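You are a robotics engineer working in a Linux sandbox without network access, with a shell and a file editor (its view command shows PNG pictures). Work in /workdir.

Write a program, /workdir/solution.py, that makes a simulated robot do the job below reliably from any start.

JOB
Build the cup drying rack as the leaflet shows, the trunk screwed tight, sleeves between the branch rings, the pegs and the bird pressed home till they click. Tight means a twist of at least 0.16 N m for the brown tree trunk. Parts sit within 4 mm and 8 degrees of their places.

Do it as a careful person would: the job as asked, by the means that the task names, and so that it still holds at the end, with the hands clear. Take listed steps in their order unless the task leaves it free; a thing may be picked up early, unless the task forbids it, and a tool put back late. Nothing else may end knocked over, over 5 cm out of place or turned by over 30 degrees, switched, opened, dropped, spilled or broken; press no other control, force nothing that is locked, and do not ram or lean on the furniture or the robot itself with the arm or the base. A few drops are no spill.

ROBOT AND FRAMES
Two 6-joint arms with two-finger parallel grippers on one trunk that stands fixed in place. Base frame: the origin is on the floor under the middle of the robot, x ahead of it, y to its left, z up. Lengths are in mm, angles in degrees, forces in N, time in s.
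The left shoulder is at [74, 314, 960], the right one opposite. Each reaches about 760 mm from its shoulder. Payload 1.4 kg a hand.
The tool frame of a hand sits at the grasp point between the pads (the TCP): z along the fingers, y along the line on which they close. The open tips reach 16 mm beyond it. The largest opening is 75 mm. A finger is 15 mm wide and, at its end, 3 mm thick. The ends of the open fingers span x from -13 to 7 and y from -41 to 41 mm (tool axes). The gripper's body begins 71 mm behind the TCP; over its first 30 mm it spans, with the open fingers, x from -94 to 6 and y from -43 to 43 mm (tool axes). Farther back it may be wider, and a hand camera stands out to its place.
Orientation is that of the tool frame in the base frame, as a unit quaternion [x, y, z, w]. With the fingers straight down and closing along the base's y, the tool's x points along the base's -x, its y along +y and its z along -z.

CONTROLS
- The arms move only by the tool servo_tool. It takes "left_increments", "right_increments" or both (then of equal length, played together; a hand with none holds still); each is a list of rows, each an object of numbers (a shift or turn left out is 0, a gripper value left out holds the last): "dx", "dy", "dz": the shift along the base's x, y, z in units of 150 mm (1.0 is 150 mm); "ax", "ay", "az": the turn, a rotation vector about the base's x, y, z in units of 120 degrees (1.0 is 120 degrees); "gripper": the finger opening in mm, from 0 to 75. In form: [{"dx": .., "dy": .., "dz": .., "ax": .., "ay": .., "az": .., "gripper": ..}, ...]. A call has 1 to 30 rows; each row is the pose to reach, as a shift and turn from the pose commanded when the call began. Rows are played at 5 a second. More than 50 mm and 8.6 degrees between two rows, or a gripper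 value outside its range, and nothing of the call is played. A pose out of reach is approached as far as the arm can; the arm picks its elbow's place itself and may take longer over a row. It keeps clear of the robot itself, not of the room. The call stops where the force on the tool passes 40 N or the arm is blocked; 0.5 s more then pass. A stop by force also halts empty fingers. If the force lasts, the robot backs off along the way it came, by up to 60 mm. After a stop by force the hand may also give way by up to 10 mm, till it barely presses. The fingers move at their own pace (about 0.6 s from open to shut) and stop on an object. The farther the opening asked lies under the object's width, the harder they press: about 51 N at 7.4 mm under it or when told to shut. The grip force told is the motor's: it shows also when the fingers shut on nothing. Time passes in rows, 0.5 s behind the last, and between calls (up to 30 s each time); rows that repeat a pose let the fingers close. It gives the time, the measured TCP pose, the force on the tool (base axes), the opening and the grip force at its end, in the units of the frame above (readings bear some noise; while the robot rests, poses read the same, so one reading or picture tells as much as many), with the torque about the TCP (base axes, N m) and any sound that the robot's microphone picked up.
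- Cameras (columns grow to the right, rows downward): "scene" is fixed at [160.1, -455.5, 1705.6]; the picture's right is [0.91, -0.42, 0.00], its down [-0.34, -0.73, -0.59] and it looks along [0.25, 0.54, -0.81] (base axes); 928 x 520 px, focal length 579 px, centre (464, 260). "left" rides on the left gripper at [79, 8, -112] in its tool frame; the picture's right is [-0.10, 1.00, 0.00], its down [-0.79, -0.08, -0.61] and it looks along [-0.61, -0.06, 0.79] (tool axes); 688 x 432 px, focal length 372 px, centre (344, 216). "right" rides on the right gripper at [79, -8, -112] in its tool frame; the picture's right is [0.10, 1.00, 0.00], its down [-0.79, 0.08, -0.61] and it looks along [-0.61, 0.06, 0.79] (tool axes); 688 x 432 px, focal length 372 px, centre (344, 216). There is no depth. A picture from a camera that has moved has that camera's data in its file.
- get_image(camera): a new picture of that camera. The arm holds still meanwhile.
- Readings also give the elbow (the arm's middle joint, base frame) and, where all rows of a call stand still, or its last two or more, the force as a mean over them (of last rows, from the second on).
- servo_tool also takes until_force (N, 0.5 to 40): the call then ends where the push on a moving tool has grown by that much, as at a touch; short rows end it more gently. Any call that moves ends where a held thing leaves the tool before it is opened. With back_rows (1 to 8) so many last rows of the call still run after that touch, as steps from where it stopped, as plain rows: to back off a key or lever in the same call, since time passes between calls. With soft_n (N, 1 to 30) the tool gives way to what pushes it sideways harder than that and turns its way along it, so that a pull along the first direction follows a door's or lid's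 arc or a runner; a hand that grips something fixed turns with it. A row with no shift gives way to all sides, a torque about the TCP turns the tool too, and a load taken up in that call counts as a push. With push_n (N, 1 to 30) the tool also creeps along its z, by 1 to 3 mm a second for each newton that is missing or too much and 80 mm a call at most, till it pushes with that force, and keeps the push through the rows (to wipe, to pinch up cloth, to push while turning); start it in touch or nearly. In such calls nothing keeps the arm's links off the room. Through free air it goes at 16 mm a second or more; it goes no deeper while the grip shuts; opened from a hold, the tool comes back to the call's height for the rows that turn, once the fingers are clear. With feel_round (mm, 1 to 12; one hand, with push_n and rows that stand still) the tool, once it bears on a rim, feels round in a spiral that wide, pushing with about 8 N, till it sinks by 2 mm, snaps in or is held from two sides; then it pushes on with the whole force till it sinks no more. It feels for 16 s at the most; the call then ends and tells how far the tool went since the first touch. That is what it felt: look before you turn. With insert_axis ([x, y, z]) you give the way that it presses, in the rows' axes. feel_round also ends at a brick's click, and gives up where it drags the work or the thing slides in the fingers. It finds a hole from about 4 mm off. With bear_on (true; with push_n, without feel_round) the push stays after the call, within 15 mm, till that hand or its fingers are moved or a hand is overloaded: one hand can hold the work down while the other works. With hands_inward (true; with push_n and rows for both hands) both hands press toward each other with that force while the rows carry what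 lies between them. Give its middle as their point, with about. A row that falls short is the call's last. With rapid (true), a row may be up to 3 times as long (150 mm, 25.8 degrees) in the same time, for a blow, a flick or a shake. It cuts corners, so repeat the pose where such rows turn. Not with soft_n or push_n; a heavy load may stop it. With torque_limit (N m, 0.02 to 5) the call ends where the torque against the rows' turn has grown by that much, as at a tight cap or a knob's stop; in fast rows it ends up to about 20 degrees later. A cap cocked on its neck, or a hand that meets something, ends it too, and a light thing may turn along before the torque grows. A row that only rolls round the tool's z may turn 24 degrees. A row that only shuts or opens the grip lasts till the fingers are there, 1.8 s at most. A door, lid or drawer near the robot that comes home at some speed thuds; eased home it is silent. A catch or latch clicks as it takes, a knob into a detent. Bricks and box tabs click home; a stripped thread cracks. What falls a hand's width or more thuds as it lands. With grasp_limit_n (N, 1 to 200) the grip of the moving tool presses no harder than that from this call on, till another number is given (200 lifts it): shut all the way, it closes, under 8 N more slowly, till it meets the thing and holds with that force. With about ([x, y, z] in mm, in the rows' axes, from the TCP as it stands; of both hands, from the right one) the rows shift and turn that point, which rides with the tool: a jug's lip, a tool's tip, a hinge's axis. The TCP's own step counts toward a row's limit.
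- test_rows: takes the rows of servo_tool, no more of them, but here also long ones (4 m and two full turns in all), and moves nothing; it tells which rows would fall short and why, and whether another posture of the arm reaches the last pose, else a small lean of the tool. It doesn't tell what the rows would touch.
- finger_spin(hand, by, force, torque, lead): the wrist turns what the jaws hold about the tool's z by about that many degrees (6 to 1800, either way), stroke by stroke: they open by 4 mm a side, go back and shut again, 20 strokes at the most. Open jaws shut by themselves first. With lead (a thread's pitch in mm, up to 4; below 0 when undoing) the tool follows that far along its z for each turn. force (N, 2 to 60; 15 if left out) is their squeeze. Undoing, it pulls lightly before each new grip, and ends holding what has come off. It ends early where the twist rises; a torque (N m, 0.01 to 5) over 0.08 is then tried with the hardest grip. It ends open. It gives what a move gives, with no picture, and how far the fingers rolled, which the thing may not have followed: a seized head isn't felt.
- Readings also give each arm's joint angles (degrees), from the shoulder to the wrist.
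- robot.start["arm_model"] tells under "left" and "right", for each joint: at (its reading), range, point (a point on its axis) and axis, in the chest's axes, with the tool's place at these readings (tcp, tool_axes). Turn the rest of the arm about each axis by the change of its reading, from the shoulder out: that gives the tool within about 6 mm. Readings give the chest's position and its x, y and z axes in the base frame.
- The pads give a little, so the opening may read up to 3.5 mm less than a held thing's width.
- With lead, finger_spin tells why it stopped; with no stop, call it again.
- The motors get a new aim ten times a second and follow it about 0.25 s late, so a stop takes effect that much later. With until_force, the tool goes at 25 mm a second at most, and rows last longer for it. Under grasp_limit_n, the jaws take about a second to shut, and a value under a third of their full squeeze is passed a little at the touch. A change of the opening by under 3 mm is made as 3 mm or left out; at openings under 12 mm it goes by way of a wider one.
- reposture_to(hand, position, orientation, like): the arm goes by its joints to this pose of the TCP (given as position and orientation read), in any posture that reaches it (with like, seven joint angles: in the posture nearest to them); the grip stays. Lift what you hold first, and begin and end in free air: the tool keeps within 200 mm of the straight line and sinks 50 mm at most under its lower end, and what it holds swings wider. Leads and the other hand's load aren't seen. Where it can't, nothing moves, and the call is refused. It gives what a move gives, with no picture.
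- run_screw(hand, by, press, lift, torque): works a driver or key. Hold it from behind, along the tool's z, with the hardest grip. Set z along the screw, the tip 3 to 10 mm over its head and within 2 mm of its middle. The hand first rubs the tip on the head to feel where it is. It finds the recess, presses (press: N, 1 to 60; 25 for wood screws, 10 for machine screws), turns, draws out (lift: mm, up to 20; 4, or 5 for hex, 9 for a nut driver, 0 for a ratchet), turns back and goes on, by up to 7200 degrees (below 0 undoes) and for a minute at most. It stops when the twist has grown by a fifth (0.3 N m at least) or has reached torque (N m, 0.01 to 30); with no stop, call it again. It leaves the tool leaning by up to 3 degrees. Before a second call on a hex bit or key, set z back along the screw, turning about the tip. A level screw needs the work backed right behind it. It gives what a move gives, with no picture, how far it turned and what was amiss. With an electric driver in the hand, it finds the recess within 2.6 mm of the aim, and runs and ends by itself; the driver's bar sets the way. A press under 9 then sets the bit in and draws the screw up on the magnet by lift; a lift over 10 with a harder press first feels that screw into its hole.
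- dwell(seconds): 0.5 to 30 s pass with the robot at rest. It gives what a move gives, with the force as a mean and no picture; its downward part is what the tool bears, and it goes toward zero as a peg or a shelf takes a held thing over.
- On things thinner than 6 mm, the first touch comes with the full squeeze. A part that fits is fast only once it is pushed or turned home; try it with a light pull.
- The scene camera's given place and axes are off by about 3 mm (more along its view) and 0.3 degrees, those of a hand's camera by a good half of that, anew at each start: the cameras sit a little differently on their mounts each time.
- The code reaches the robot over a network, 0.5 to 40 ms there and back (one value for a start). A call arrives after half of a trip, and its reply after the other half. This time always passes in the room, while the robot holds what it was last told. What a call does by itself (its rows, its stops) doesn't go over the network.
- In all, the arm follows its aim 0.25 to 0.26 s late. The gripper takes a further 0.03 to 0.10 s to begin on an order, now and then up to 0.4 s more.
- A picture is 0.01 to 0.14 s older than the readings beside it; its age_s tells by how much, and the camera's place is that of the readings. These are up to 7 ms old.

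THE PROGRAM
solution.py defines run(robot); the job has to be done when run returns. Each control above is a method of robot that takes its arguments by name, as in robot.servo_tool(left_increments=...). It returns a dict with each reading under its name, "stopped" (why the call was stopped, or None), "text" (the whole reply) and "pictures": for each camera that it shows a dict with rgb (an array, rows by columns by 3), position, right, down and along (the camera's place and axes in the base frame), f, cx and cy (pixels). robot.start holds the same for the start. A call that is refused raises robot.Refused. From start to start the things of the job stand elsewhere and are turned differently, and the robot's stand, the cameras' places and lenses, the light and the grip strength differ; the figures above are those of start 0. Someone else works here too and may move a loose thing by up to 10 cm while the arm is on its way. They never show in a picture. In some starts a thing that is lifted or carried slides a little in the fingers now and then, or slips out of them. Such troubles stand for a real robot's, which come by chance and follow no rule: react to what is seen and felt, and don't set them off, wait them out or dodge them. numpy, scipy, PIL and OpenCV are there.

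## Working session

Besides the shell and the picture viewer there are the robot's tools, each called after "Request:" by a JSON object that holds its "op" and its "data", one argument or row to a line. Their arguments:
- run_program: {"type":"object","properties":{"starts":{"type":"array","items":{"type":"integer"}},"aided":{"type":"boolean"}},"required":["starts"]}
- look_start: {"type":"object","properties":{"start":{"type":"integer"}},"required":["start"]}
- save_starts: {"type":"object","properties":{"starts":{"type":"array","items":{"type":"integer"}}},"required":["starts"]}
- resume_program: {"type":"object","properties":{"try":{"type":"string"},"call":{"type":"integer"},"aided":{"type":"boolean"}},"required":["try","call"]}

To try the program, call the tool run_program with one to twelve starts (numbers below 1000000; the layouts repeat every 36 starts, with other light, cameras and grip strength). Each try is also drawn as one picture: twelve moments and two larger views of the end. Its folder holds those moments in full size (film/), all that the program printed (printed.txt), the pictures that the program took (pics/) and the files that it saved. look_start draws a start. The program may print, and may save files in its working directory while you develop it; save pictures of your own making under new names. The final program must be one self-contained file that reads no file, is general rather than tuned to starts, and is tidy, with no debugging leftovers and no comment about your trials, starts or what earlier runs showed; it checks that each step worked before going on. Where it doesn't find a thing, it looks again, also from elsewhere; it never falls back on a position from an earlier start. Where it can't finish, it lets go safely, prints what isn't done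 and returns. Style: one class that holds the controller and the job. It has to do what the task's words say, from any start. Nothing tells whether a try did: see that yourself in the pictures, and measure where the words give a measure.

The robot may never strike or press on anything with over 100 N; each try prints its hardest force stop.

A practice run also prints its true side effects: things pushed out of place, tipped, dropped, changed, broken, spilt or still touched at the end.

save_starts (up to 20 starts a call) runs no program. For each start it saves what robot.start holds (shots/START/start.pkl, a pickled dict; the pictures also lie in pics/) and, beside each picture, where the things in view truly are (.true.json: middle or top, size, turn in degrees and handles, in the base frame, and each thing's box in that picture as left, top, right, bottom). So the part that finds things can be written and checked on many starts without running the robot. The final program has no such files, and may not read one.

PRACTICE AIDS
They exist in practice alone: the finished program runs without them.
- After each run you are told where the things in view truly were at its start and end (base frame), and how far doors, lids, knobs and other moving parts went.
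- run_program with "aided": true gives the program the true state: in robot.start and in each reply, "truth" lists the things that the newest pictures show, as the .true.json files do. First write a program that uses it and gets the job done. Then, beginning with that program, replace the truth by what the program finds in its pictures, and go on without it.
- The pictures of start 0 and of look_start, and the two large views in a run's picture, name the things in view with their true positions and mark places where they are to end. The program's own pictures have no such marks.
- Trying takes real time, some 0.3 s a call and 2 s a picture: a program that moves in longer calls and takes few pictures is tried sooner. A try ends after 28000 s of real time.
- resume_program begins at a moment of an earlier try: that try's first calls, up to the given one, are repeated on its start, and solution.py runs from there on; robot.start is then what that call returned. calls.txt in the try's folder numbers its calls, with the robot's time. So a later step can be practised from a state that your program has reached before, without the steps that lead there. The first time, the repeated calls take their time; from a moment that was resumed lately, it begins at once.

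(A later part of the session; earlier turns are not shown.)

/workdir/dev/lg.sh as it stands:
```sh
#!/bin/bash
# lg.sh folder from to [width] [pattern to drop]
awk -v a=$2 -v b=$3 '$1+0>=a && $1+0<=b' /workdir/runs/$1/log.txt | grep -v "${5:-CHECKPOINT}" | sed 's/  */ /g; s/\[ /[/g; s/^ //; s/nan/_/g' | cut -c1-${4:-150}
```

```bash
cd /workdir; dev/lg.sh 041_start57 180 195 170; echo; dev/lg.sh 041_start57 328 352 170; echo; dev/lg.sh 041_start57 620 665 170;  echo; dev/lg.sh 041_start57 740 760 170
```

```text
181 trunk 0.91 [13.1 35.7 0.8] yaw 43.8 base 1.00/49 by [-1.5 -0.6 -0.1 -0. 0. -0.3]
184 twist 0.08 w 10.6 idle 0.06 [5.4, 4.8, 0.2]
185 twist 0.30 w 10.3 idle 0.06 [-4.3, -6.3, 0.0]
186 twist 0.12 w 10.3 idle 0.06 [-1.9, -4.1, 0.6]
187 NEWS right hand out of reach, approached as far as the arm can: row 1 (row 1: the arm can't take that pose from this posture; short by 0.0 mm and 3.0 degrees)
187 STOP lead [-14.6 -1.3 3.3 -3.3 -70. -114.8] [-0.5, 0.3, -0.6]
192 TROUBLE the right arm stopped short (out of reach)

328 dropped [69.6 60.4 -2.7]
331 at [70.3 58.8 -5.4] lean 1.6 held 0.86/59 by [0.2 -0.1 -0.2 -0.5 -0. 0.2] sw 0.5 base 0.83/167 by [-2.7 3.3 -1.4 -0. -0.1 -0.1]
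333 at [71.3 58.1 -9.9] lean 2.2 held 0.88/58 by [0.1 0. -0. 0. 0. -0. ] sw 0.5 base 0.74/142 by [-2.5 2.5 -0.6 -0. 0.2 -0. ]
333 IN yellow peg attempt 0 bias [-2.2 -0.5 -9.9] True
334 NEWS heard: snap
334 pressed 18 [71.3 58.3 -13.8]
338 CHECK yellow peg 0.89/102 [3. 0.2 9.1] lean 1.0 yaw 0.2 click True base 0.07/15 by [0. 0. 0. 0. -0. -0.]
338 route 4 gap 0 tried 177
338 TROUBLE there is no clear way for the left arm
340 route 2 gap 8 tried 71
342 search base 1.00 266 [430.21 67.64 764.32 0.22 -0. 48.64]
342 gap 17.5
342 base off [-6.21 2.36 0. ] 2.9474281554304866
344 TROUBLE no yellow peg was found
349 search base 1.00 281 [432.57 66.19 766.36 -0.15 -0.33 48.63]
349 gap 17.5
349 base off [-8.57 3.81 0. ] 2.9587580398069804
351 TROUBLE no yellow peg was found
351 GAVE UP 5
351 plan teal peg [614. 330. 749.] worth 18.4 margin 10.4
351 take teal peg [614. 330. 749.] tilt 25 z 78 [3. 58. 54. 43. -1. -2.]

622 CHECK holder 0.66/126 [0.3 -0.5 5.4] lean 1.0 yaw -0.1 click False base 0.55/36 by [0. 0. 0. -0. -0. 0.]
622 route 2 gap 15 tried 28
624 CHECK holder 0.85/104 [0.4 0.5 0.6] lean 0.4 yaw -0.1 click False base 1.00/83 by [-2.2 1.1 0.3 0. 0.2 0.4]
624 plan green ring [606. -141. 749.] worth 16.8 margin 9.2
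624 take green ring [606. -141. 749.] tilt 30 z 21 [19. 65. 55. 36. 19. 36.]
626 seen 0.97/411 [-4.5 0.8 0.2 -0.8 0.1 -0.3]
629 grip 24.8 off [-3.2 2.2 -3.3 -0.3 -0.2 0. ] moved [-0.4 -0.1 0. ]
632 lifted held 0.96/289 by [-0.6 2. 0.5 -0.1 -0. -0.5] sw -0.3
632 enter margin 8.5 [49. 43. 52. 54. -0. -0.]
633 NEWS heard: thud stopped in row 6 (right hand): the held thing left the tool; the commanded pose is now the measured one
633 STOP lead [29.2 10.3 -30.7 15.7 -20.5 -37.2] [-3.1, -1.5, -1.3]
633 TROUBLE the right arm stopped short (stopped in row 6 (right hand): the held thing left the tool; the commanded pose is now the measured one)
636 search base 1.00 116 [429.12 71.58 767.23 0.34 0.45 49.14]
638 plan green ring [558. -158. 749.] worth 16.8 margin 9.2
638 take green ring [558. -158. 749.] tilt 30 z 21 [19. 52. 80. 24. 19. 36.]
640 seen 0.96/331 [0.8 -1.9 0.6 -0.7 0.3 -0.4]
643 grip 26.7 off [-1.4 0.3 -1.4 0. 0.1 -0. ] moved [-0.2 -0.1 0.3]
646 lifted held 0.96/262 by [-0.5 1.3 0.2 0.1 -0. 0.3] sw -0.3
646 enter margin 8.2 [49. 44. 51. 55. 0. 0.]
648 at [16.4 39.7 195.3] lean 0.8 held 0.98/266 by [0. -0.1 -0. -0.1 -0.1 0.1] sw -0.6 base 0.92/23 tru 0.96/80 by [3.5 -1.9 3.7 0.3 -0.6 -0.5]
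652 at [13.5 36.6 176.4] lean 0.8 held 0.98/269 by [-0. 0. -0.1 0.1 0. 0. ] sw -0.6 base 1.00/24 tru 1.00/97 by [-2.3 -1. 0.1 -0.2 0.1 -0.2]
653 lined up in 1 [-0.1 0.3 -0. ] from 0.9 [[0.1, -0.1, _]]
654 dropped [13.8 35.7 164.7]
657 at [14.6 35.9 153.2] lean 3.2 held 0.90/247 by [-0. -0.1 0.1 -0.2 0. -0.1] sw -0.6 base 1.00/35 tru 0.97/102 by [-1.3 -0.4 -0.8 -0.1 -0.1 -0. ]
657 IN green ring attempt 0 bias [-0.6 0. -18.8] True
659 lowered to [14.9 37.7 83.8] want 82.0 [6.1, 6.4, 0.7]
663 CHECK green ring 0.91/382 [0.2 -0.2 -0.6] lean 0.3 yaw -0.4 click False base 1.00/21 tru 0.95/140 by [1. -0.2 1.7 0.1 0. 0.1]
663 plan sleeve [447. -259. 749.] worth 17.2 margin 6.3
663 take sleeve [447. -259. 749.] tilt 30 z 22 [6. 27. 126. -4. 1. 1.]
663 route 2 gap 9 tried 71
665 seen 0.86/96 [-0.3 0.7 0.5 -0.1 -0.6 0. ]

740 lowered to [17.6 36.4 119.7] want 116.0 [1.8, 1.0, 2.9]
745 CHECK orange ring 0.91/337 [0.5 -0.3 0.7] lean 0.7 yaw 0.2 click False base 0.00/0 tru 0.96/76 gre 0.72/23 sle 0.00/0 by [2.9 -1.7 0.9 0.2 -0. -0.6]
745 plan sleeve [451. -313. 749.] worth 16.6 margin 6.4
745 take sleeve [451. -313. 749.] tilt 30 z 22 [5. 34. 111. 23. 28. 67.]
747 seen 0.81/92 [-4.7 -2.7 -0.8 -0.4 0. 0. ]
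750 grip 20.5 off [-1. -0.2 -1.3 0.1 0. -0.2] moved [-0.2 0.5 0.3]
753 lifted held 0.81/64 w0.94 SLID by [-2.6 3.6 2.4 -1.8 -0.7 -1. ] sw -0.7
753 enter margin 2.2 [49. 49. 41. 62. 0. -0.]
755 at [16.8 34.2 198.2] lean 2.8 held 0.82/65 w0.97 SLID by [3. -5.4 -3.6 -2.1 -0.9 -0.3] sw 0.6 base 0.00/0 tru 0.96/46 gre 0.94/104 sle 0.00/0 ora 0.85/165 by [0.7 3.2
755 TROUBLE a pose is out of the right arm's reach
760 search base 1.00 101 [433.16 67.93 767.63 -0.13 -0.22 48.53]
760 enter margin -2.9 [48. 51. 36. 67. -1. -1.]
760 TROUBLE a pose is out of the right arm's reach
```

```bash
cd /workdir; cat dev/st.py | head -20; python3 dev/st.py 041; dev/lg.sh 041_start62 735 795 150; dev/lg.sh 041_start50 556 610 170
```

```text
import sys,glob,re,numpy as np,collections
np.set_printoptions(precision=1,suppress=True,linewidth=200)
D=collections.defaultdict(list); C=collections.defaultdict(list)
for pat in sys.argv[1:]:
  for f in glob.glob(f'/workdir/runs/{pat}_start*/log.txt'):
    for l in open(f):
        m=re.search(r' IN (.*) attempt (\d+) bias \[(.*)\]',l)
        if m: D[m[1]].append([int(m[2]),*map(float,m[3].split())])
        m=re.search(r' CHECK (\D*) ([\d.]+)/(\d+) \[(.*?)\] lean (\S+) yaw (\S+)',l)
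        if m: C[m[1]].append([float(m[2]),*map(float,m[4].split()),float(m[5]),float(m[6])])
for k,v in D.items():
    v=np.array(v); print('%-12s n=%3d first %3d att %.2f max %d bias'%(k,len(v),(v[:,0]==0).sum(),v[:,0].mean(),v[:,0].max()),np.median(v[:,1:],0),'sd',v[:,1:].std(0),end=' ')
    if k in C: c=np.array(C[k]); print('| check share %.2f min %.2f z %.1f..%.1f lean<%.1f'%(c[:,0].mean(),c[:,0].min(),c[:,3].min(),c[:,3].max(),c[:,4].max()),end='')
    print()
trunk        n= 11 first  10 att 0.09 max 1 bias [  1.8   0.2 -10.4] sd [1.2 0.1 0.4] | check share 0.94 min 0.82 z -3.5..1.1 lean<0.9
yellow peg   n= 41 first  40 att 0.02 max 1 bias [ 0.1  0.  -6.4] sd [0.7 0.1 1.1] | check share 0.87 min 0.56 z 0.1..9.1 lean<1.4
teal peg     n= 40 first  31 att 0.25 max 2 bias [ 0.   0.  -6.9] sd [1.4 0.3 1.7] | check share 0.90 min 0.71 z -2.9..4.8 lean<3.4
hoop         n= 40 first  30 att 0.30 max 2 bias [ 0.7 -0.1 -9.9] sd [1.3 0.5 2. ] | check share 0.95 min 0.83 z -0.3..1.2 lean<3.7
holder       n= 11 first  11 att 0.00 max 0 bias [ -0.9  -0.6 -12.8] sd [1.7 0.4 0.9] | check share 0.71 min 0.65 z 0.1..5.4 lean<1.7
green ring   n= 11 first  11 att 0.00 max 0 bias [  0.2   0.  -21.4] sd [0.5 0.2 4.9] | check share 0.90 min 0.87 z -0.9..1.4 lean<0.9
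sleeve       n= 21 first  14 att 0.38 max 2 bias [ -1.2   0.  -15. ] sd [0.8 0.3 3.5] | check share 0.60 min 0.16 z -2.4..2.2 lean<2.8
orange ring  n= 11 first  10 att 0.18 max 2 bias [ -0.8   0.2 -15.2] sd [0.4 0.3 3.9] | check share 0.62 min 0.14 z -7.2..1.9 lean<2.5
pink ring    n= 11 first  11 att 0.00 max 0 bias [ -0.2  -0.3 -14.8] sd [1.  0.2 2.6] | check share 0.71 min 0.19 z -7.6..1.5 lean<1.7
bird         n= 11 first  10 att 0.09 max 1 bias [-0.6 -0.1 -9.2] sd [0.9 0.3 0.3] | check share 0.88 min 0.71 z -0.2..1.4 lean<2.2
735 lifted held 0.80/43 w0.92 SLID by [1.7 1.2 -4.8 1.1 6. -20.9] sw -0.1
735 enter margin 6.0 [48. 33. 67. 57. -13. -39.]
738 at [16.7 30.7 194.9] lean 0.4 held 0.90/45 by [0.5 0.3 -0.1 0.4 -0.4 0.2] sw -0.0 base 0.00/0 tru 0.00/0 gre 0.97/96 sle 0.00/0 ora 0.94/172 sle 0
742 at [10.3 37.4 175.5] lean 1.7 held 0.94/46 by [-0.1 -0.2 0. -0.1 0. -0.1] sw 0.0 base 0.00/0 tru 0.00/0 gre 0.94/164 sle 1.00/18 ora 0.94/202 sle 
747 lined up in 5 [-0.3 0.5 -0.2] from 4.1 [[0.2, -0.7, -0.2], [0.2, -0.2, _], [-0.2, -0.1, _], [-0.0, -0.2, _], [_, 0.1, _]]
748 at [13.7 34.7 176.7] lean 0.9 held 0.92/47 by [-0.1 0. -0. 0. 0.2 0.2] sw 0.0 base 0.00/0 tru 0.00/0 gre 0.95/164 sle 1.00/17 ora 0.94/200 sle 0.8
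749 lined up in 1 [-0. 0.5 -0.3] from 1.5 [[0.1, -0.3, _]]
750 dropped [12.6 36.3 167.2]
753 at [13.6 36.8 167.1] lean 2.4 held 0.92/46 by [0. -0. -0. -0. -0. -0.2] sw 0.0 base 0.00/0 tru 0.00/0 gre 0.91/170 sle 1.00/19 ora 0.88/196 sle 0.
755 at [13.5 36.8 167. ] lean 2.5 held 0.92/46 by [0. 0.1 -0.1 0. 0.1 -0. ] sw -0.0 base 0.88/21 tru 0.00/0 gre 0.94/175 sle 0.84/16 ora 0.85/193 sle 
755 MISS bird 0 True
760 at [13. 35.5 174.9] lean 1.5 held 0.94/46 by [3.9 3.4 -3.9 0.1 -0.2 0.3] sw -0.1 base 0.00/0 tru 0.00/0 gre 0.96/153 sle 1.00/19 ora 0.96/205 sle 
761 lined up in 1 [-0.1 0.2 -0.1] from 1.2 [[0.1, -0.1, _]]
762 dropped [13. 36.7 166.1]
765 at [14.2 36.7 162.5] lean 2.5 held 0.94/46 by [3.8 3.2 -3.9 -0.1 0.2 0.1] sw -0.2 base 0.00/0 tru 0.00/0 gre 0.93/181 sle 1.00/19 ora 0.90/214 sle
765 IN bird attempt 1 bias [-0.6 -0.4 -9.5] True
766 pressed 18 [12.6 36.5 160.1]
767 pressed 24 [10.2 36.6 155.3]
768 pressed 30 [9.6 36. 151.5]
768 TROUBLE the bird did not click
769 NEWS stopped in row 1 (right hand): the arm was blocked; the commanded pose is now the measured one
769 STOP lead [-0. 1.1 0.5 0.6 0.5 -0.2] [-1.3, -0.6, 4.4]
769 TROUBLE the right arm stopped short (stopped in row 1 (right hand): the arm was blocked; the commanded pose is now the measured one)
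772 search base 1.00 84 [393.4 28.59 765.99 -0.15 -0.17 47.67]
772 enter margin 2.8 [48. 35. 65. 58. -12. -38.]
774 at [15.3 28.6 194.9] lean 1.4 held 0.92/45 by [3.9 3.3 -3.9 0. -0.1 -0. ] sw -0.1 base 0.00/0 tru 0.00/0 gre 0.96/107 sle 0.00/0 ora 0.96/177 sle 
778 at [16.3 35.7 178.8] lean 0.2 held 0.94/46 by [3.8 3.2 -3.9 -0. 0.1 0.1] sw -0.1 base 0.00/0 tru 0.00/0 gre 0.95/126 sle 1.00/12 ora 0.95/191 sle 
780 lined up in 2 [-0. -0.3 -0.1] from 2.0 [[0.2, 0.2, _], [-0.0, -0.1, _]]
781 dropped [13.6 37.2 163.7]
784 at [13.9 36.3 162.8] lean 2.3 held 0.92/45 by [3.8 3.2 -3.9 -0.1 0.1 0.2] sw -0.1 base 0.92/24 tru 0.00/0 gre 0.95/184 sle 1.00/18 ora 0.91/214 sl
784 IN bird attempt 0 bias [-0.1 -0.3 -9.2] True
785 NEWS heard: snap
785 pressed 18 [12.6 36.6 160.4]
789 CHECK bird 0.72/74 [0.1 0.1 1.4] lean 1.1 yaw 10.4 click True base 0.00/0 tru 0.00/0 gre 0.00/0 sle 0.00/0 ora 0.97/141 sle 0.82/18 pin 0.83/158 b
791 CHECK bird 0.74/43 [0.1 0.1 1.1] lean 0.5 yaw 0.7 click True base 1.00/58 tru 0.60/28 gre 0.94/166 sle 1.00/15 ora 0.94/130 sle 0.63/12 pin 0.93/1
793 SCORE 16 ok [] g0 o0 p-1
557 grip 20.5 off [1.3 0.5 -0.3 0.1 0.2 -0.1] moved [0.2 -1.1 -0. ]
560 lifted held 0.74/56 w0.74 by [-0.7 -0.6 -0.9 0.6 -0.9 -0.2] sw -0.1
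560 enter margin 5.7 [55. 45. 49. 52. -1. -2.]
562 at [18. 36.2 200.9] lean 0.3 held 0.72/53 by [2.6 1. -1.6 -0.3 0.7 0.1] sw 0.2 base 0.00/0 tru 1.00/76 gre 0.90/64 by [-2. 2.5 3.1 0.2 0.1 0.6]
566 at [18.4 37.6 174.6] lean 4.9 held 0.62/46 w0.89 SLID by [3.3 1. -1.4 1.1 -5. 0.4] sw 0.4 base 1.00/14 tru 1.00/90 gre 0.84/152 by [0.5 -3. 0.6 -0.2 -0.2 -0.3]
574 lined up in 8 [0.2 1.4 -0.2] from 4.6 [[0.1, -0.1, _], [-0.3, _, _], [0.3, 0.0, _], [-0.3, 0.0, _], [-0.5, _, _], [-0.6, _, _], [-0.3, 0.1, _], [0.3, -0.0, _]]
575 at [13.8 35.6 171.5] lean 3.1 held 0.95/72 by [0.3 0.1 -0.1 -0.2 0.1 0.2] sw 0.5 base 1.00/18 tru 1.00/76 gre 0.86/172 by [0.2 -0.5 0.1 -0.1 -0.4 -0.2]
575 lined up in 0 [-0.3 0.4 -0.6] from 0.5 []
576 dropped [13.7 35.7 169.2]
579 at [14.9 35.5 169.6] lean 3.1 held 0.91/68 by [0.1 0. -0. 0.1 -0.1 -0.1] sw 0.5 base 0.96/23 tru 0.99/75 gre 0.87/174 by [-1.8 0.6 -1.1 0.2 0.2 0.2]
581 at [14.8 35.5 169.7] lean 3.1 held 0.95/72 by [-0.1 -0. 0. -0.1 0.1 0.1] sw 0.5 base 1.00/21 tru 0.99/75 gre 0.84/169 by [-0.1 0.4 -0.8 0.1 0.1 0. ]
581 MISS sleeve 0 True
586 at [10.4 37.1 183.1] lean 0.8 held 0.95/71 by [3.9 1.2 -2.6 -0.1 0.1 -0.1] sw 0.5 base 1.00/20 tru 1.00/78 gre 0.85/162 by [-0. -0.6 -0.2 0.1 -0.1 -0.1]
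594 lined up in 8 [-1.4 -1.6 -0.2] from 4.0 [[0.7, -0.0, _], [1.1, -0.2, _], [1.0, -0.0, _], [-0.5, _, _], [0.4, _, _], [-0.4, _, _], [0.3, -0.1, _], [-0.4, _, _]]
595 at [16. 35.3 181.1] lean 0.5 held 0.96/72 by [3.7 1.3 -2.4 -0.1 0.9 0. ] sw 0.6 base 1.00/17 tru 0.98/86 gre 0.85/155 by [-0. 0.6 0.4 0.1 0.2 0.3]
603 lined up in 8 [-0.4 0.1 0.1] from 1.9 [[0.6, 0.1, _], [0.5, -0.2, _], [0.8, 0.1, _], [0.9, _, _], [-0.2, _, _], [-0.0, _, _], [-0.2, _, _], [0.1, _, _]]
604 dropped [11.7 36.2 171.2]
607 at [13. 35.6 171.7] lean 1.0 held 0.95/72 by [3.6 1.2 -2.3 0.2 -1.1 -0. ] sw 0.5 base 1.00/24 tru 0.97/67 gre 0.88/175 by [-1.6 0.9 -0.8 0.1 0.1 -0. ]
607 MISS sleeve 1 True
608 TROUBLE a pose is out of the right arm's reach
```

```bash
cd /workdir/dev; wc -l geo.py shapes.py vis.py kit.py core.py dbg.py harness.py; cat mk.sh; sed -n 1,420p core.py
```

```text
  166 geo.py
  147 shapes.py
  248 vis.py
   85 kit.py
 1008 core.py
   22 dbg.py
   70 harness.py
 1746 total
#!/bin/bash
# mk.sh [folder call [stop]]
cd /workdir; cat dev/geo.py dev/shapes.py dev/vis.py dev/kit.py dev/core.py dev/dbg.py dev/harness.py > solution.py
if [ -n "$2" ]; then echo "
def run(robot):
    B = restore(robot, '$1', $2); B.stop = ${3:-99}; guarded(B, B.build)" >> solution.py
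else echo "
def run(robot):
    B = RackBuilder(Counted(robot)); B.stop = ${1:-99}; guarded(B, B.build)" >> solution.py; fi
python3 -c "exec(open('/workdir/solution.py').read())"


class RackBuilder:
    """Controller and job. Poses are 4 x 4 matrices; a step that fails raises RuntimeError and is tried anew."""

    def __init__(self, robot):
        self.robot = robot
        self.arms = {hand: SimpleNamespace(offset=np.zeros(6), lag=FRICTION_LAG.copy(), fine=FRICTION_LAG.copy(),
                                           synced=np.ones(6, bool)) for hand in HANDS}
        self.read(robot.start)
        for hand, arm in self.arms.items():
            picture = robot.start["pictures"][hand]
            camera = shift(*picture["position"])
            axes = np.column_stack([picture[axis] for axis in ("right", "down", "along")])
            camera[:3, :3] = Rotation.from_matrix(axes).as_matrix()
            arm.mount = inv(forward(hand, arm.read)) @ camera
            arm.aim = arm.read.copy()
        self.base, self.base_doubt = None, None
        self.trays, self.far = {}, 900.0
        self.loose, self.seated, self.held = [], [], None
        self.active, self.clicked, self.placed, self.firm, self.doubts = None, False, False, 0, []

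    # ------------------------------------------------------------ moving

    def read(self, reply):
        self.reply = reply
        for hand, arm in self.arms.items():
            arm.read, arm.width = measured(hand, reply), reply[hand + "_width"]
        news = " ".join([line for line in reply["text"].split("\n") if not line.startswith(("clock", "left_", "right_", "chest", "left joints", "right joints", "stops so far"))]) #dbg
        if news and reply is not self.robot.start: self.note("NEWS", news) #dbg

    def joints(self, hand):
        return self.arms[hand].read + self.arms[hand].offset

    def tool(self, hand):
        return forward(hand, self.joints(hand))

    def holds(self, hand):
        return self.held is not None and self.held.hand == hand

    def send(self, hand, aims, grip=None, pressing=False):
        """Plays aims for the joints as rows; a stop is a fault unless the hand is meant to press."""
        arm = self.arms[hand]
        start, poses = forward(hand, arm.aim), forward(hand, np.clip(aims, JOINT_LOW + 0.3, JOINT_HIGH - 0.3))
        steps = np.hstack([(poses[:, :3, 3] - start[:3, 3]) / 150, to_vector(poses @ inv(start))[:, 3:] / 120])
        fingers = {} if grip is None else {"gripper": float(grip)}
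        rows = [dict(zip(("dx", "dy", "dz", "ax", "ay", "az"), map(float, step)), **fingers) for step in steps]
        self.read(self.robot.servo_tool(**{hand + "_increments": rows}))
        arm.aim = inverse(hand, poses[-1])
        self.clicked |= any(sound in self.reply["text"] for sound in ("snap", "click"))
        if self.reply["stopped"] or "out of reach" in self.reply["text"]:
            self.note("STOP lead", (arm.aim - arm.read).round(1), self.reply[hand + "_ft_force"]) #dbg
            arm.aim = arm.read + np.clip(arm.aim - arm.read, -arm.lag, arm.lag) * (not self.reply["stopped"])
            arm.synced[:] = False
            if not pressing:
                raise RuntimeError(f"the {hand} arm stopped short ({self.reply['stopped'] or 'out of reach'})")

    def follow(self, hand, path, pace=25.0, grip=None, wait=0, free=True):
        """Leads the joints along a path; each aim runs ahead of its joint by the lag that friction causes.

        pace is the longest step in mm, and wait the number of rows given to the fingers first. From a move through
        free air the lags are learnt.
        """
        arm = self.arms[hand]
        path = np.vstack([arm.read, np.atleast_2d(path) - arm.offset])
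        if joint_room(path[1:]).min() < -5:
            raise RuntimeError(f"a pose is out of the {hand} arm's reach")
        aims, way, anchor = [arm.aim] * (1 + wait), np.zeros(6), arm.read
        slack = np.clip(arm.aim - arm.read, -arm.lag, arm.lag) * 0.6
        for first, last in zip(path, path[1:]):
            moving = np.abs(last - anchor) > 0.06
            way, anchor = np.where(moving, np.sign(last - anchor), way), np.where(moving, last, anchor)
            slack = np.where(way != 0, way * arm.lag, slack)
            for aim in stepped(hand, first, last, pace, min(6.5, pace / 3)) + slack:
                aims += list(stepped(hand, aims[-1], np.clip(aim, JOINT_LOW + 0.3, JOINT_HIGH - 0.3), 42, 7.5))
        aims, before = aims[1:] + aims[-1:] * 2, arm.read
        for k in range(0, len(aims), 30):
            self.send(hand, aims[k:k + 30], grip)
        if free:
            moved = (np.abs(arm.read - before) > 0.4) & (way != 0)
            error = arm.read + way * arm.lag - arm.aim
            arm.lag -= 0.12 * np.clip(error * way, -1, 1) * (moved & arm.synced)
            arm.aim = arm.aim + error * moved * np.where(arm.synced, 0.25, 1.0)
            arm.synced |= moved

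    def glide(self, hand, pose, pace=10.0, **options):
        """Moves the tool in a straight line."""
        now = self.tool(hand)
        count = 1 + int(norm(pose[:3, 3] - now[:3, 3]) / 20)
        self.follow(hand, inverse(hand, between(now, pose, np.arange(1, count + 1) / count)), pace, **options)

    def rise(self, hand, height, **options):
        """Moves the tool straight up, as far as the arm reaches."""
        heights = np.linspace(0, height, 8)
        room = joint_room(inverse(hand, shift(z=heights) @ self.tool(hand)))
        self.glide(hand, shift(z=heights[max(0, np.argmax(np.append(room, 0) < 2) - 1)]) @ self.tool(hand), **options)

    def fingers(self, hand, width):
        self.send(hand, [self.arms[hand].aim] * 4, width)

    def press(self, hand, force, point, drag=0.0):
        """Pushes down with a point of the tool, and may drag it towards the camera's side."""
        arm, push = self.arms[hand], apply(turn(2, yaw_of(self.tool(hand))), (drag, 0, -force))
        aim = arm.read + yield_under(hand, self.joints(hand), point, push) + 1.5 * SHOULDER_ONLY
        self.send(hand, [*stepped(hand, arm.aim, aim, 14, 2.5, least=3), aim, aim][:30], pressing=True)

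    def ease(self, hand):
        """Takes the load off the arm."""
        arm = self.arms[hand]
        for _ in range(2):
            if np.any(np.abs(arm.aim - arm.read) > 0.6 * arm.lag):
                self.send(hand, stepped(hand, arm.aim, arm.read, 20, 3, least=3))

    # ------------------------------------------------------------ keeping clear

    def obstacles(self, but=None, rack=True):
        points = [apply(part.pose, part.kind.shape.points) for part in self.loose if part is not but]
        points += [apply(self.base @ part.seat, part.kind.shape.points) for part in self.seated if rack and part is not but]
        points += [apply(tray, tray_rim(hand)) for hand, tray in self.trays.items()]
        return np.vstack([np.empty((0, 3)), *points])

    def clearance(self, hand, poses, width, points):
        """Distance of the hand, at each of many poses, from points, the table, the robot's stand and the leaflet."""
        corners = apply(poses, np.vstack([box((-94, 8), (-43, 43), (-66, -101)), CAMERA_AT[hand]]))
        x, y, z = np.moveaxis(corners, -1, 0)
        stand = np.minimum(np.hypot(np.maximum(x - STAND_FRONT, 0), np.maximum(z - STAND_TOP, 0)),
                           np.hypot(x - ARM_FOOT[hand][0], y - ARM_FOOT[hand][1]) - 70)
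        gaps = np.minimum(np.minimum(stand, self.far + 0.4 * (z - TABLE) - x), z - BASE_TOP)
        gaps = np.minimum(gaps[:, :-1].min(1), gaps[:, -1] - 22)
        for k, (pose, roll) in enumerate(zip(poses, inverse(hand, poses)[:, 5])):
            seen = apply(inv(pose), points)
            seen = seen[(np.abs(seen - (-12, 0, -130)) < (155, 125, 185)).all(1)]
            gaps[k] = min(gaps[k], hand_distance(hand, width, seen, roll).min(initial=40))
        return gaps

    def margin(self, hand, poses, width, points, lifts=(0.0,), up=0.0):
        """How safe each of many poses is, in mm of clearance; nearness to a joint's limit counts likewise."""
        flat = poses.reshape(-1, 4, 4)
        margins = np.minimum(*(joint_room(inverse(hand, shift(z=z) @ flat)) for z in (0.0, up))) / 2.5
        for z in lifts:
            live = margins > 0
            if live.any():
                margins[live] = np.minimum(margins[live], self.clearance(hand, shift(z=z) @ flat[live], width, points))
        return margins.reshape(poses.shape[:-2])

    def travel(self, hand, pose, grip=None):
        """Goes to a pose by the way that keeps best clear of everything; the other arm makes room first."""
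        if self.active != hand:
            self.park(HANDS[1 - HANDS.index(hand)])
            self.active = hand
        self.follow(hand, self.route(hand, pose, grip), 30.0, grip)

    def park(self, hand):
        side = 1 if hand == "left" else -1
        pose = shift(300, side * 440, 1000) @ hand_down(side * 25, 5)
        if norm(self.tool(hand)[:3, 3] - pose[:3, 3]) > 20:
            self.follow(hand, self.route(hand, pose), 30.0)

    def route(self, hand, pose, grip=None):
        """Joint angles to pass on the way to a pose: straight there, up and over, or else by a random detour."""
        ends = np.array([self.joints(hand), inverse(hand, pose)])
        ways = [ends]
        for height, pull in ((30, 0), (60, 0), (60, 60), (110, 0), (110, 70), (170, 0), (170, 90), (230, 70), (230, 150)):
            vias = np.array([raised(hand, joints, height, pull) for joints in ends])
            ways += [np.vstack([ends[0], via, ends[1]]) for via in (vias, vias[0], vias[1])]
        points, widths = self.obstacles()[::3], sorted((self.arms[hand].width, grip or self.arms[hand].width))
        load = np.array([[0.0, 0.0, 16.0]])
        if self.holds(hand):
            load = np.vstack([load, apply(self.held.grasp, self.held.kind.shape.points[::6])])
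        tree, dice = cKDTree(np.vstack([points, [0, 0, 0]])), np.random.default_rng(0)
        least, best, gap = np.inf, None, 0.0
        for count in range(len(ways) + 150):
            if count >= len(ways):
                if gap > 14 or gap > 8 and count > 70:
                    break
                lifted = [raised(hand, joints, dice.uniform(25, 70), 0) for joints in ends]
                middle = ends[0] + dice.uniform(0.2, 1) * (ends[1] - ends[0]) + dice.normal(size=6) * (16, 12, 12, 20, 12, 12)
                vias = [lifted[0], middle - (0, 8, 8, 0, 0, 0), lifted[1]]
                way = np.vstack([ends[0], *[via for via in vias if joint_room(via) > 5], ends[1]])
            else:
                way = ways[count]
            if joint_room(way[1:-1]).min(initial=9) < 5:
                continue
            joints = np.vstack([stepped(hand, first, last, 16, 5) for first, last in zip(way, way[1:])])
            if len(joints) >= least:
                continue
            poses = forward(hand, joints)
            carried = apply(poses, load)
            gaps = np.minimum(tree.query(carried, distance_upper_bound=40)[0], carried[..., 2] - BASE_TOP).min(1)
            gaps = np.minimum(gaps, self.clearance(hand, poses, widths, points))
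            cost = len(joints) + ((np.maximum(32 - gaps, 0) ** 3).sum() + (np.maximum(9 - gaps, 0) ** 2).sum() * 1500) / 150
            if cost < least:
                least, best, gap = cost, way[1:], gaps[1:-2].min(initial=40)
        if gap < 15: self.note("route", len(best), "gap %.0f" % gap, "tried", count) #dbg
        if gap < 1.5:
            raise RuntimeError(f"there is no clear way for the {hand} arm")
        return best

    # ------------------------------------------------------------ seeing

    def look(self, hand):
        arm, tool = self.arms[hand], self.tool(hand)
        view = make_view(self.robot.get_image(camera=hand)["pictures"][hand], tool @ arm.mount)
        view.hand, view.read, view.tool = hand, arm.read, tool
        view.hidden = paint(view, hand_solids(arm.width), tool, 5)
        self.keep(view) #dbg
        return view

    def look_at(self, hand, target, height, aside=0.0):
        """Takes a picture of a place from about that height, from a direction that lies aside of the arm's own."""
        yaw, tilt, z, back = np.meshgrid(bearing(target - ARM_FOOT[hand]) + aside * np.linspace(1, 0, 4),
                                         np.arange(-15, 36, 5.0), height + np.array([0, 30, 60]), (0, 40, -40, -90))
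        behind = apply(hand_down(0, tilt), self.arms[hand].mount[:3, 3])
        reach = (z + behind[..., 2] - target[2]) * np.tan(np.radians(tilt + 27)) + behind[..., 0] + back
        poses = shift(target[0], target[1], z) @ turn(2, yaw) @ shift(-reach) @ hand_down(0, tilt)
        wish = np.abs(tilt) / 10 + np.abs(yaw - yaw.flat[0]) / 12 + (z - height) / 25 + np.abs(back) / 15
        margins = self.margin(hand, poses, 75, self.obstacles()[::3])
        gaps = self.clearance(hand, poses.reshape(-1, 4, 4), 75, self.obstacles()[::9]).reshape(yaw.shape)
        best = np.argmax(5 * np.minimum(margins, 3) + 0.5 * np.minimum(gaps, 25) - wish)
        self.travel(hand, poses.reshape(-1, 4, 4)[best], grip=None if self.holds(hand) else 75)
        view = self.look(hand)
        if self.holds(hand):
            view.hidden |= paint(view, self.held.kind.shape.solids, view.tool @ self.held.grasp, 6)
        return view

    def cover(self, view, parts, grow=4):
        """What the hand and some seated parts hide."""
        hidden = view.hidden.copy()
        for part in parts:
            hidden |= paint(view, part.kind.standing.solids, self.base @ part.seat, grow)
        return hidden

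    def in_front(self, view, pose):
        """The seated parts that are nearer to the camera than a pose."""
        reach = norm((pose - view.pose)[:2, 3]) - 12
        return [part for part in self.seated if norm((self.base @ part.seat - view.pose)[:2, 3]) < reach]

    def floor_under(self, place):
        """The height of what a part stands on."""
        if np.all(np.abs(apply(inv(self.base), place)[:2]) < BASE_HALF):
            return BASE_TOP
        in_tray = any(np.all(np.abs(apply(inv(tray), place)[:2]) < TRAYS[hand][1]) for hand, tray in self.trays.items())
        return TRAY_FLOOR if in_tray else TABLE

    def search_base(self, view):
        """The base anywhere in a picture: its rough place, and its fit if that is sound."""
        xs, ys = np.arange(120, 760, 6.0), np.arange(-330, 380, 6.0)
        chart = top_down(view, 1.5 * likeness(view.rgb, "lawn") - 0.5, BASE_TOP, xs, ys)
        covered, rough = best_rectangle(chart, xs, ys, BASE_HALF - 3, np.arange(0, 180, 6))
        if covered < 0.1:
            return None, None
        rough, fits = shift(z=BASE_TOP) @ rough, []
        poses = [rough @ shift(along) @ turn(2, flip) for flip in (0, 180) for along in (0, -14, 14)]
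        for pose in poses + ([] if self.base is None else [self.base]):
            hidden = view.hidden.copy()
            for part in self.seated:
                hidden |= paint(view, part.kind.standing.solids, pose @ part.seat, 8)
            found = fit(view, BASE_EDGE, pose, spread((10, 10, 16), 4), hidden, draws=4000)
            found = fit(view, BASE, found.pose, summed(2 * found.doubt, spread(3, 1.2)), hidden, draws=3000)
            fits.append(fit(view, BASE, found.pose, spread(2, 1), hidden))
        best = max(fits, key=lambda found: found.share)
        self.note("search base %.2f %d" % (best.share, best.count), to_vector(best.pose)); self.show(view, [(BASE, best.pose)]) #dbg
        return rough, best if best.share > 0.8 and best.count > 120 or best.share > 0.93 and best.count > 55 else None

    def find_base(self, hand):
        """Looks for the base, from one side after another, and notes where it stands."""
        middle = np.array([430.0, 20.0, BASE_TOP])
        target = middle if self.base is None else self.base[:3, 3]
        for aside in (0, 0, 35, -35, 20, -20):
            view = self.look_at(hand, target, 985 if self.base is None or self.seated else 940, aside)
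            rough, found = self.search_base(view)
            if found:
                self.set_base(found.pose)
                return view, found
            target = middle if rough is None else rough[:3, 3]
        raise RuntimeError("the base was not found")

    def set_base(self, pose):
        self.base, self.base_doubt = shift(*pose[:2, 3], BASE_TOP) @ turn(2, yaw_of(pose)), None

    def see_rack(self, view, load=0, play=1.0, stack=False):
        """Refines the base's pose from its marks and, if asked, from what stands on the stud; play is how far it may have slid."""
        camera = inv(self.base) @ view.pose
        doubt = spread(2.5, 0.7, camera) if self.base_doubt is None else summed(self.base_doubt, spread(0.3, 0.08, camera))
        doubt = summed(doubt, spread((play, play, 0), (0, 0, 0.5 * play)))
        found = fit(view, BASE, self.base, doubt, self.cover(view, self.seated) | load)
        sure = found.share > 0.7 and found.count > 30 or found.share > 0.88 and found.count > 17
        text = "base %.2f/%d" % (found.share, found.count); before = self.base; items = [(BASE, found.pose)] #dbg
        if sure:
            self.base, doubt = found.pose, found.doubt
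        pile = [part for part in self.seated if norm(part.seat[:2, 3] - STUD) < 5] if stack else []
        for part in pile:
            others = [other for other in pile if other.seat[2, 3] > part.seat[2, 3] + 5]
            found = fit(view, posed(part.kind.shape, part.seat), self.base, summed(doubt, spread(0.15, 0.1, part.seat)),
                        self.cover(view, others, 2) | load)
            text += " %s %.2f/%d" % (part.kind.name[:3], found.share, found.count); items.append((part.kind.shape, found.pose @ part.seat)) #dbg
            if found.share > 0.6 and found.count > 25:
                self.base, doubt, sure = found.pose, found.doubt, True
        self.base_doubt = doubt
        self.text = text + " by %s" % to_vector(inv(before) @ self.base).round(1); self.items = items #dbg
        return sure

    def calibrate(self):
        """Finds each arm's joint offsets from several pictures of the base."""
        sights = []
        for hand in ("left", "right"):
            view, found = self.find_base(hand)
            for aside, tilt, back, height in ((50, 0, 70, 150), (-40, 0, 90, 130), (0, 20, 60, 160), (0, -10, 60, 100), (None,) * 4):
                if found.share > 0.8 and found.count > 60:
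                    sights.append((hand, view.read, inv(view.pose) @ found.pose))
                    shifts = self.solve_offsets(sights)
                if aside is None:
                    break
                out = self.base[:3, 3] - ARM_FOOT[hand]
                pose = (shift(*self.base[:3, 3]) @ turn(2, aside + bearing(out))
                        @ shift(-back, 0, height) @ hand_down(0, tilt))
                poses = shift(*np.outer(-out[:2] / norm(out[:2]), np.arange(0, 160, 10))) @ pose
                room = joint_room(inverse(hand, poses))
                self.travel(hand, poses[np.argmax(np.minimum(room, 4))])
                view = self.look(hand)
                found = fit(view, BASE, self.base, spread(6, 1.6, inv(self.base) @ view.pose), draws=3000)
                self.note("calib %.2f %d" % (found.share, found.count)) if found.share < .9 else 0 #dbg
        for hand, own in zip(HANDS, shifts):
            self.arms[hand].mount = shift(*own) @ self.arms[hand].mount

    def solve_offsets(self, sights):
        """Joint offsets and the base's pose that explain all sights of it; gives the shifts of the cameras."""
        def misfit(values):
            base, own = shift(*values[:3]) @ turn(2, values[3]), dict(zip(HANDS, values[4:].reshape(2, 9)))
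            errors = [own[hand] / (0.7, 0.8, 1.0, 2.0, 1.5, 2.0, 1.2, 1.2, 1.2) for hand in HANDS] + [[values[2] - BASE_TOP]]
            for hand, joints, seen in sights:
                camera = forward(hand, joints + own[hand][:6]) @ shift(*own[hand][6:]) @ self.arms[hand].mount
                errors.append(to_vector(seen @ inv(base) @ camera) / (1, 1, 1, 0.2, 0.2, 0.2))
            return np.concatenate(errors)

        start = np.concatenate([self.base[:3, 3], [yaw_of(self.base)], np.zeros(18)])
        result = least_squares(misfit, start, loss="soft_l1", f_scale=1.5)
        self.set_base(shift(*result.x[:3]) @ turn(2, result.x[3]))
        for hand, own in zip(HANDS, result.x[4:].reshape(2, 9)):
            self.arms[hand].offset = own[:6]
        if len(sights) > 8: self.note("offsets", result.x[4:].round(1), "rms", result.fun[19:].reshape(-1, 6).std(0).round(1)) #dbg
        return result.x[4:].reshape(2, 9)[:, 6:]

    def survey(self, hand):
        """Finds a hand's tray and the parts in it."""
        side, (colour, half) = 1 if hand == "left" else -1, TRAYS[hand]
        xs, ys = np.arange(150, 780, 3.0), side * 300 + np.arange(-340, 340, 3.0)
        target, chart = np.array([self.base[0, 3], self.base[1, 3] + side * 290, TRAY_FLOOR]), 0
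        kinds = list({id(step[0]): step[0] for step in LEAFLET if step[0].hand == hand}.values())
        for part in self.loose:
            part.worth *= part.kind.hand != hand
        for k, (aside, across) in enumerate(((0, 0), (0, 70), (0, -70), (30, 0), (-30, 0), (20, 90), (-20, -90))):
            view = self.look_at(hand, target + side * across * Y, 965, aside)
            chart = chart + top_down(view, likeness(view.rgb, colour) - 0.04, TRAY_RIM - 1, xs, ys)
            covered, self.trays[hand] = best_rectangle(np.clip(chart, -0.08, 1), xs, ys, half, np.arange(-16, 16.1, 1))
            target = self.trays[hand][:3, 3] + TRAY_FLOOR * Z
            self.note("tray %.2f" % covered, to_vector(self.trays[hand])[[0, 1, 5]]) #dbg
            for sort in kinds:
                self.spot(view, sort, lambda place: norm(place[:2] - target[:2]) < 260)
            self.show(view, [(p.kind.standing, p.pose) for p in self.loose]) #dbg
            if k >= 2 and not any(map(self.missing, kinds)) and all(part.worth for part in self.loose):
                break

    def missing(self, sort):
        """How many parts of a sort are still to be found."""
        return sum(step[0] is sort for step in LEAFLET) - sum(part.kind is sort for part in self.loose + self.seated)

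    def spot(self, view, sort, wanted):
        """Adds the standing parts of a sort that a picture shows to the loose ones, or betters their poses."""
        step = {5: 5, 90: 10, 180: 9, 360: 45}[sort.period]
        yaws = np.arange(-18, 19, step) + 90 if sort is HOOP else np.arange(0, sort.period, step)
        fits = []
        for pose in proposals(view, sort.standing, shift(z=TRAY_FLOOR) @ turn(2, yaws), wanted, 10):
            middle, rise = apply(pose, sort.shape.points.mean(0)), self.floor_under(pose[:3, 3]) - TRAY_FLOOR
            pose = shift(*on_level(view, project(view, middle), middle[2] + rise) - middle) @ pose
            fits.append(fit(view, sort.standing, pose, spread((4, 4, 1), (0.7, 0.7, step / 2))))
        taken = self.cover(view, self.seated, 0)
        for found in sorted(fits, key=lambda found: -found.share ** 3 * found.count):
            whole = len(outline(view, sort.standing, found.pose, None, 10000)[0])
            body, worth = paint(view, sort.standing.solids, found.pose), found.share ** 3 * found.count / max(whole, 1)
            if found.share < 0.8 or found.count < max(25, 0.55 * whole) or (body & taken).sum() > 0.4 * body.sum():
                continue
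            taken |= body
            rivals = [part for part in self.loose if norm(part.pose[:2, 3] - found.pose[:2, 3]) < 21]
            if not rivals and not self.missing(sort):
                rivals = sorted((part for part in self.loose if part.kind is sort), key=lambda part: part.worth)[:1]
                if not rivals:
                    return
            if all(part.worth < worth for part in rivals) and (self.missing(sort) or any(part.kind is sort for part in rivals)):
                self.loose = [part for part in self.loose if not any(part is rival for rival in rivals)]
                self.loose.append(SimpleNamespace(kind=sort, pose=upright(found.pose), worth=worth))

    def search(self, sort, near):
        """Looks for a part round a place, then all over the table."""
        side = 1 if sort.hand == "left" else -1
        tray, base = self.trays[sort.hand][:3, 3], self.base[:3, 3]
        for place, aside in ((near, 0), (near + 60 * Y, 30), (near - 60 * Y, -30), (tray + side * 60 * Y, 0), ((tray + base) / 2, 0), (base, 0)):
            view = self.look_at(sort.hand, np.append(place[:2], TRAY_FLOOR), 940, aside)
            self.spot(view, sort, lambda place: 170 < place[0] < self.far + 30 and abs(place[1]) < 640)
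            self.show(view, [(p.kind.standing, p.pose) for p in self.loose]) #dbg
            if not self.missing(sort):
                return

    # ------------------------------------------------------------ the base

    def work_place(self):
        """Where the base can be turned between the trays, and how it must stand for both arms to reach all of it."""
        middles = [tray[0, 3] for tray in self.trays.values()]
        x, y = (grid.ravel() for grid in np.meshgrid(min(middles) + np.arange(-80, 100, 5.0), np.arange(-200, 260, 2.0)))
        spots = shift(x, y, BASE_TOP)
        gaps = np.min([norm(np.maximum(np.abs((inv(self.trays[hand]) @ spots)[:, :2, 3]) - TRAYS[hand][1], 0), axis=1)
                       for hand in HANDS], axis=0) - 160
        near = np.abs(x - np.minimum(390, 385 + 0.5 * y))
        spot = spots[np.argmax(np.minimum(gaps, 20) - 0.01 * np.abs(y - 30) - 0.4 * near)]
        self.note("gap", gaps.max()) #dbg
        bearings = [bearing(spot[:3, 3] - ARM_FOOT[hand]) for hand in HANDS]
        return spot @ turn(2, np.mean(bearings) + 45)

    def bring_base(self, near=12.0, aligned=7.0):
        """Slides the base to the work place, unless it stands that near to it and is that well aligned."""
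```

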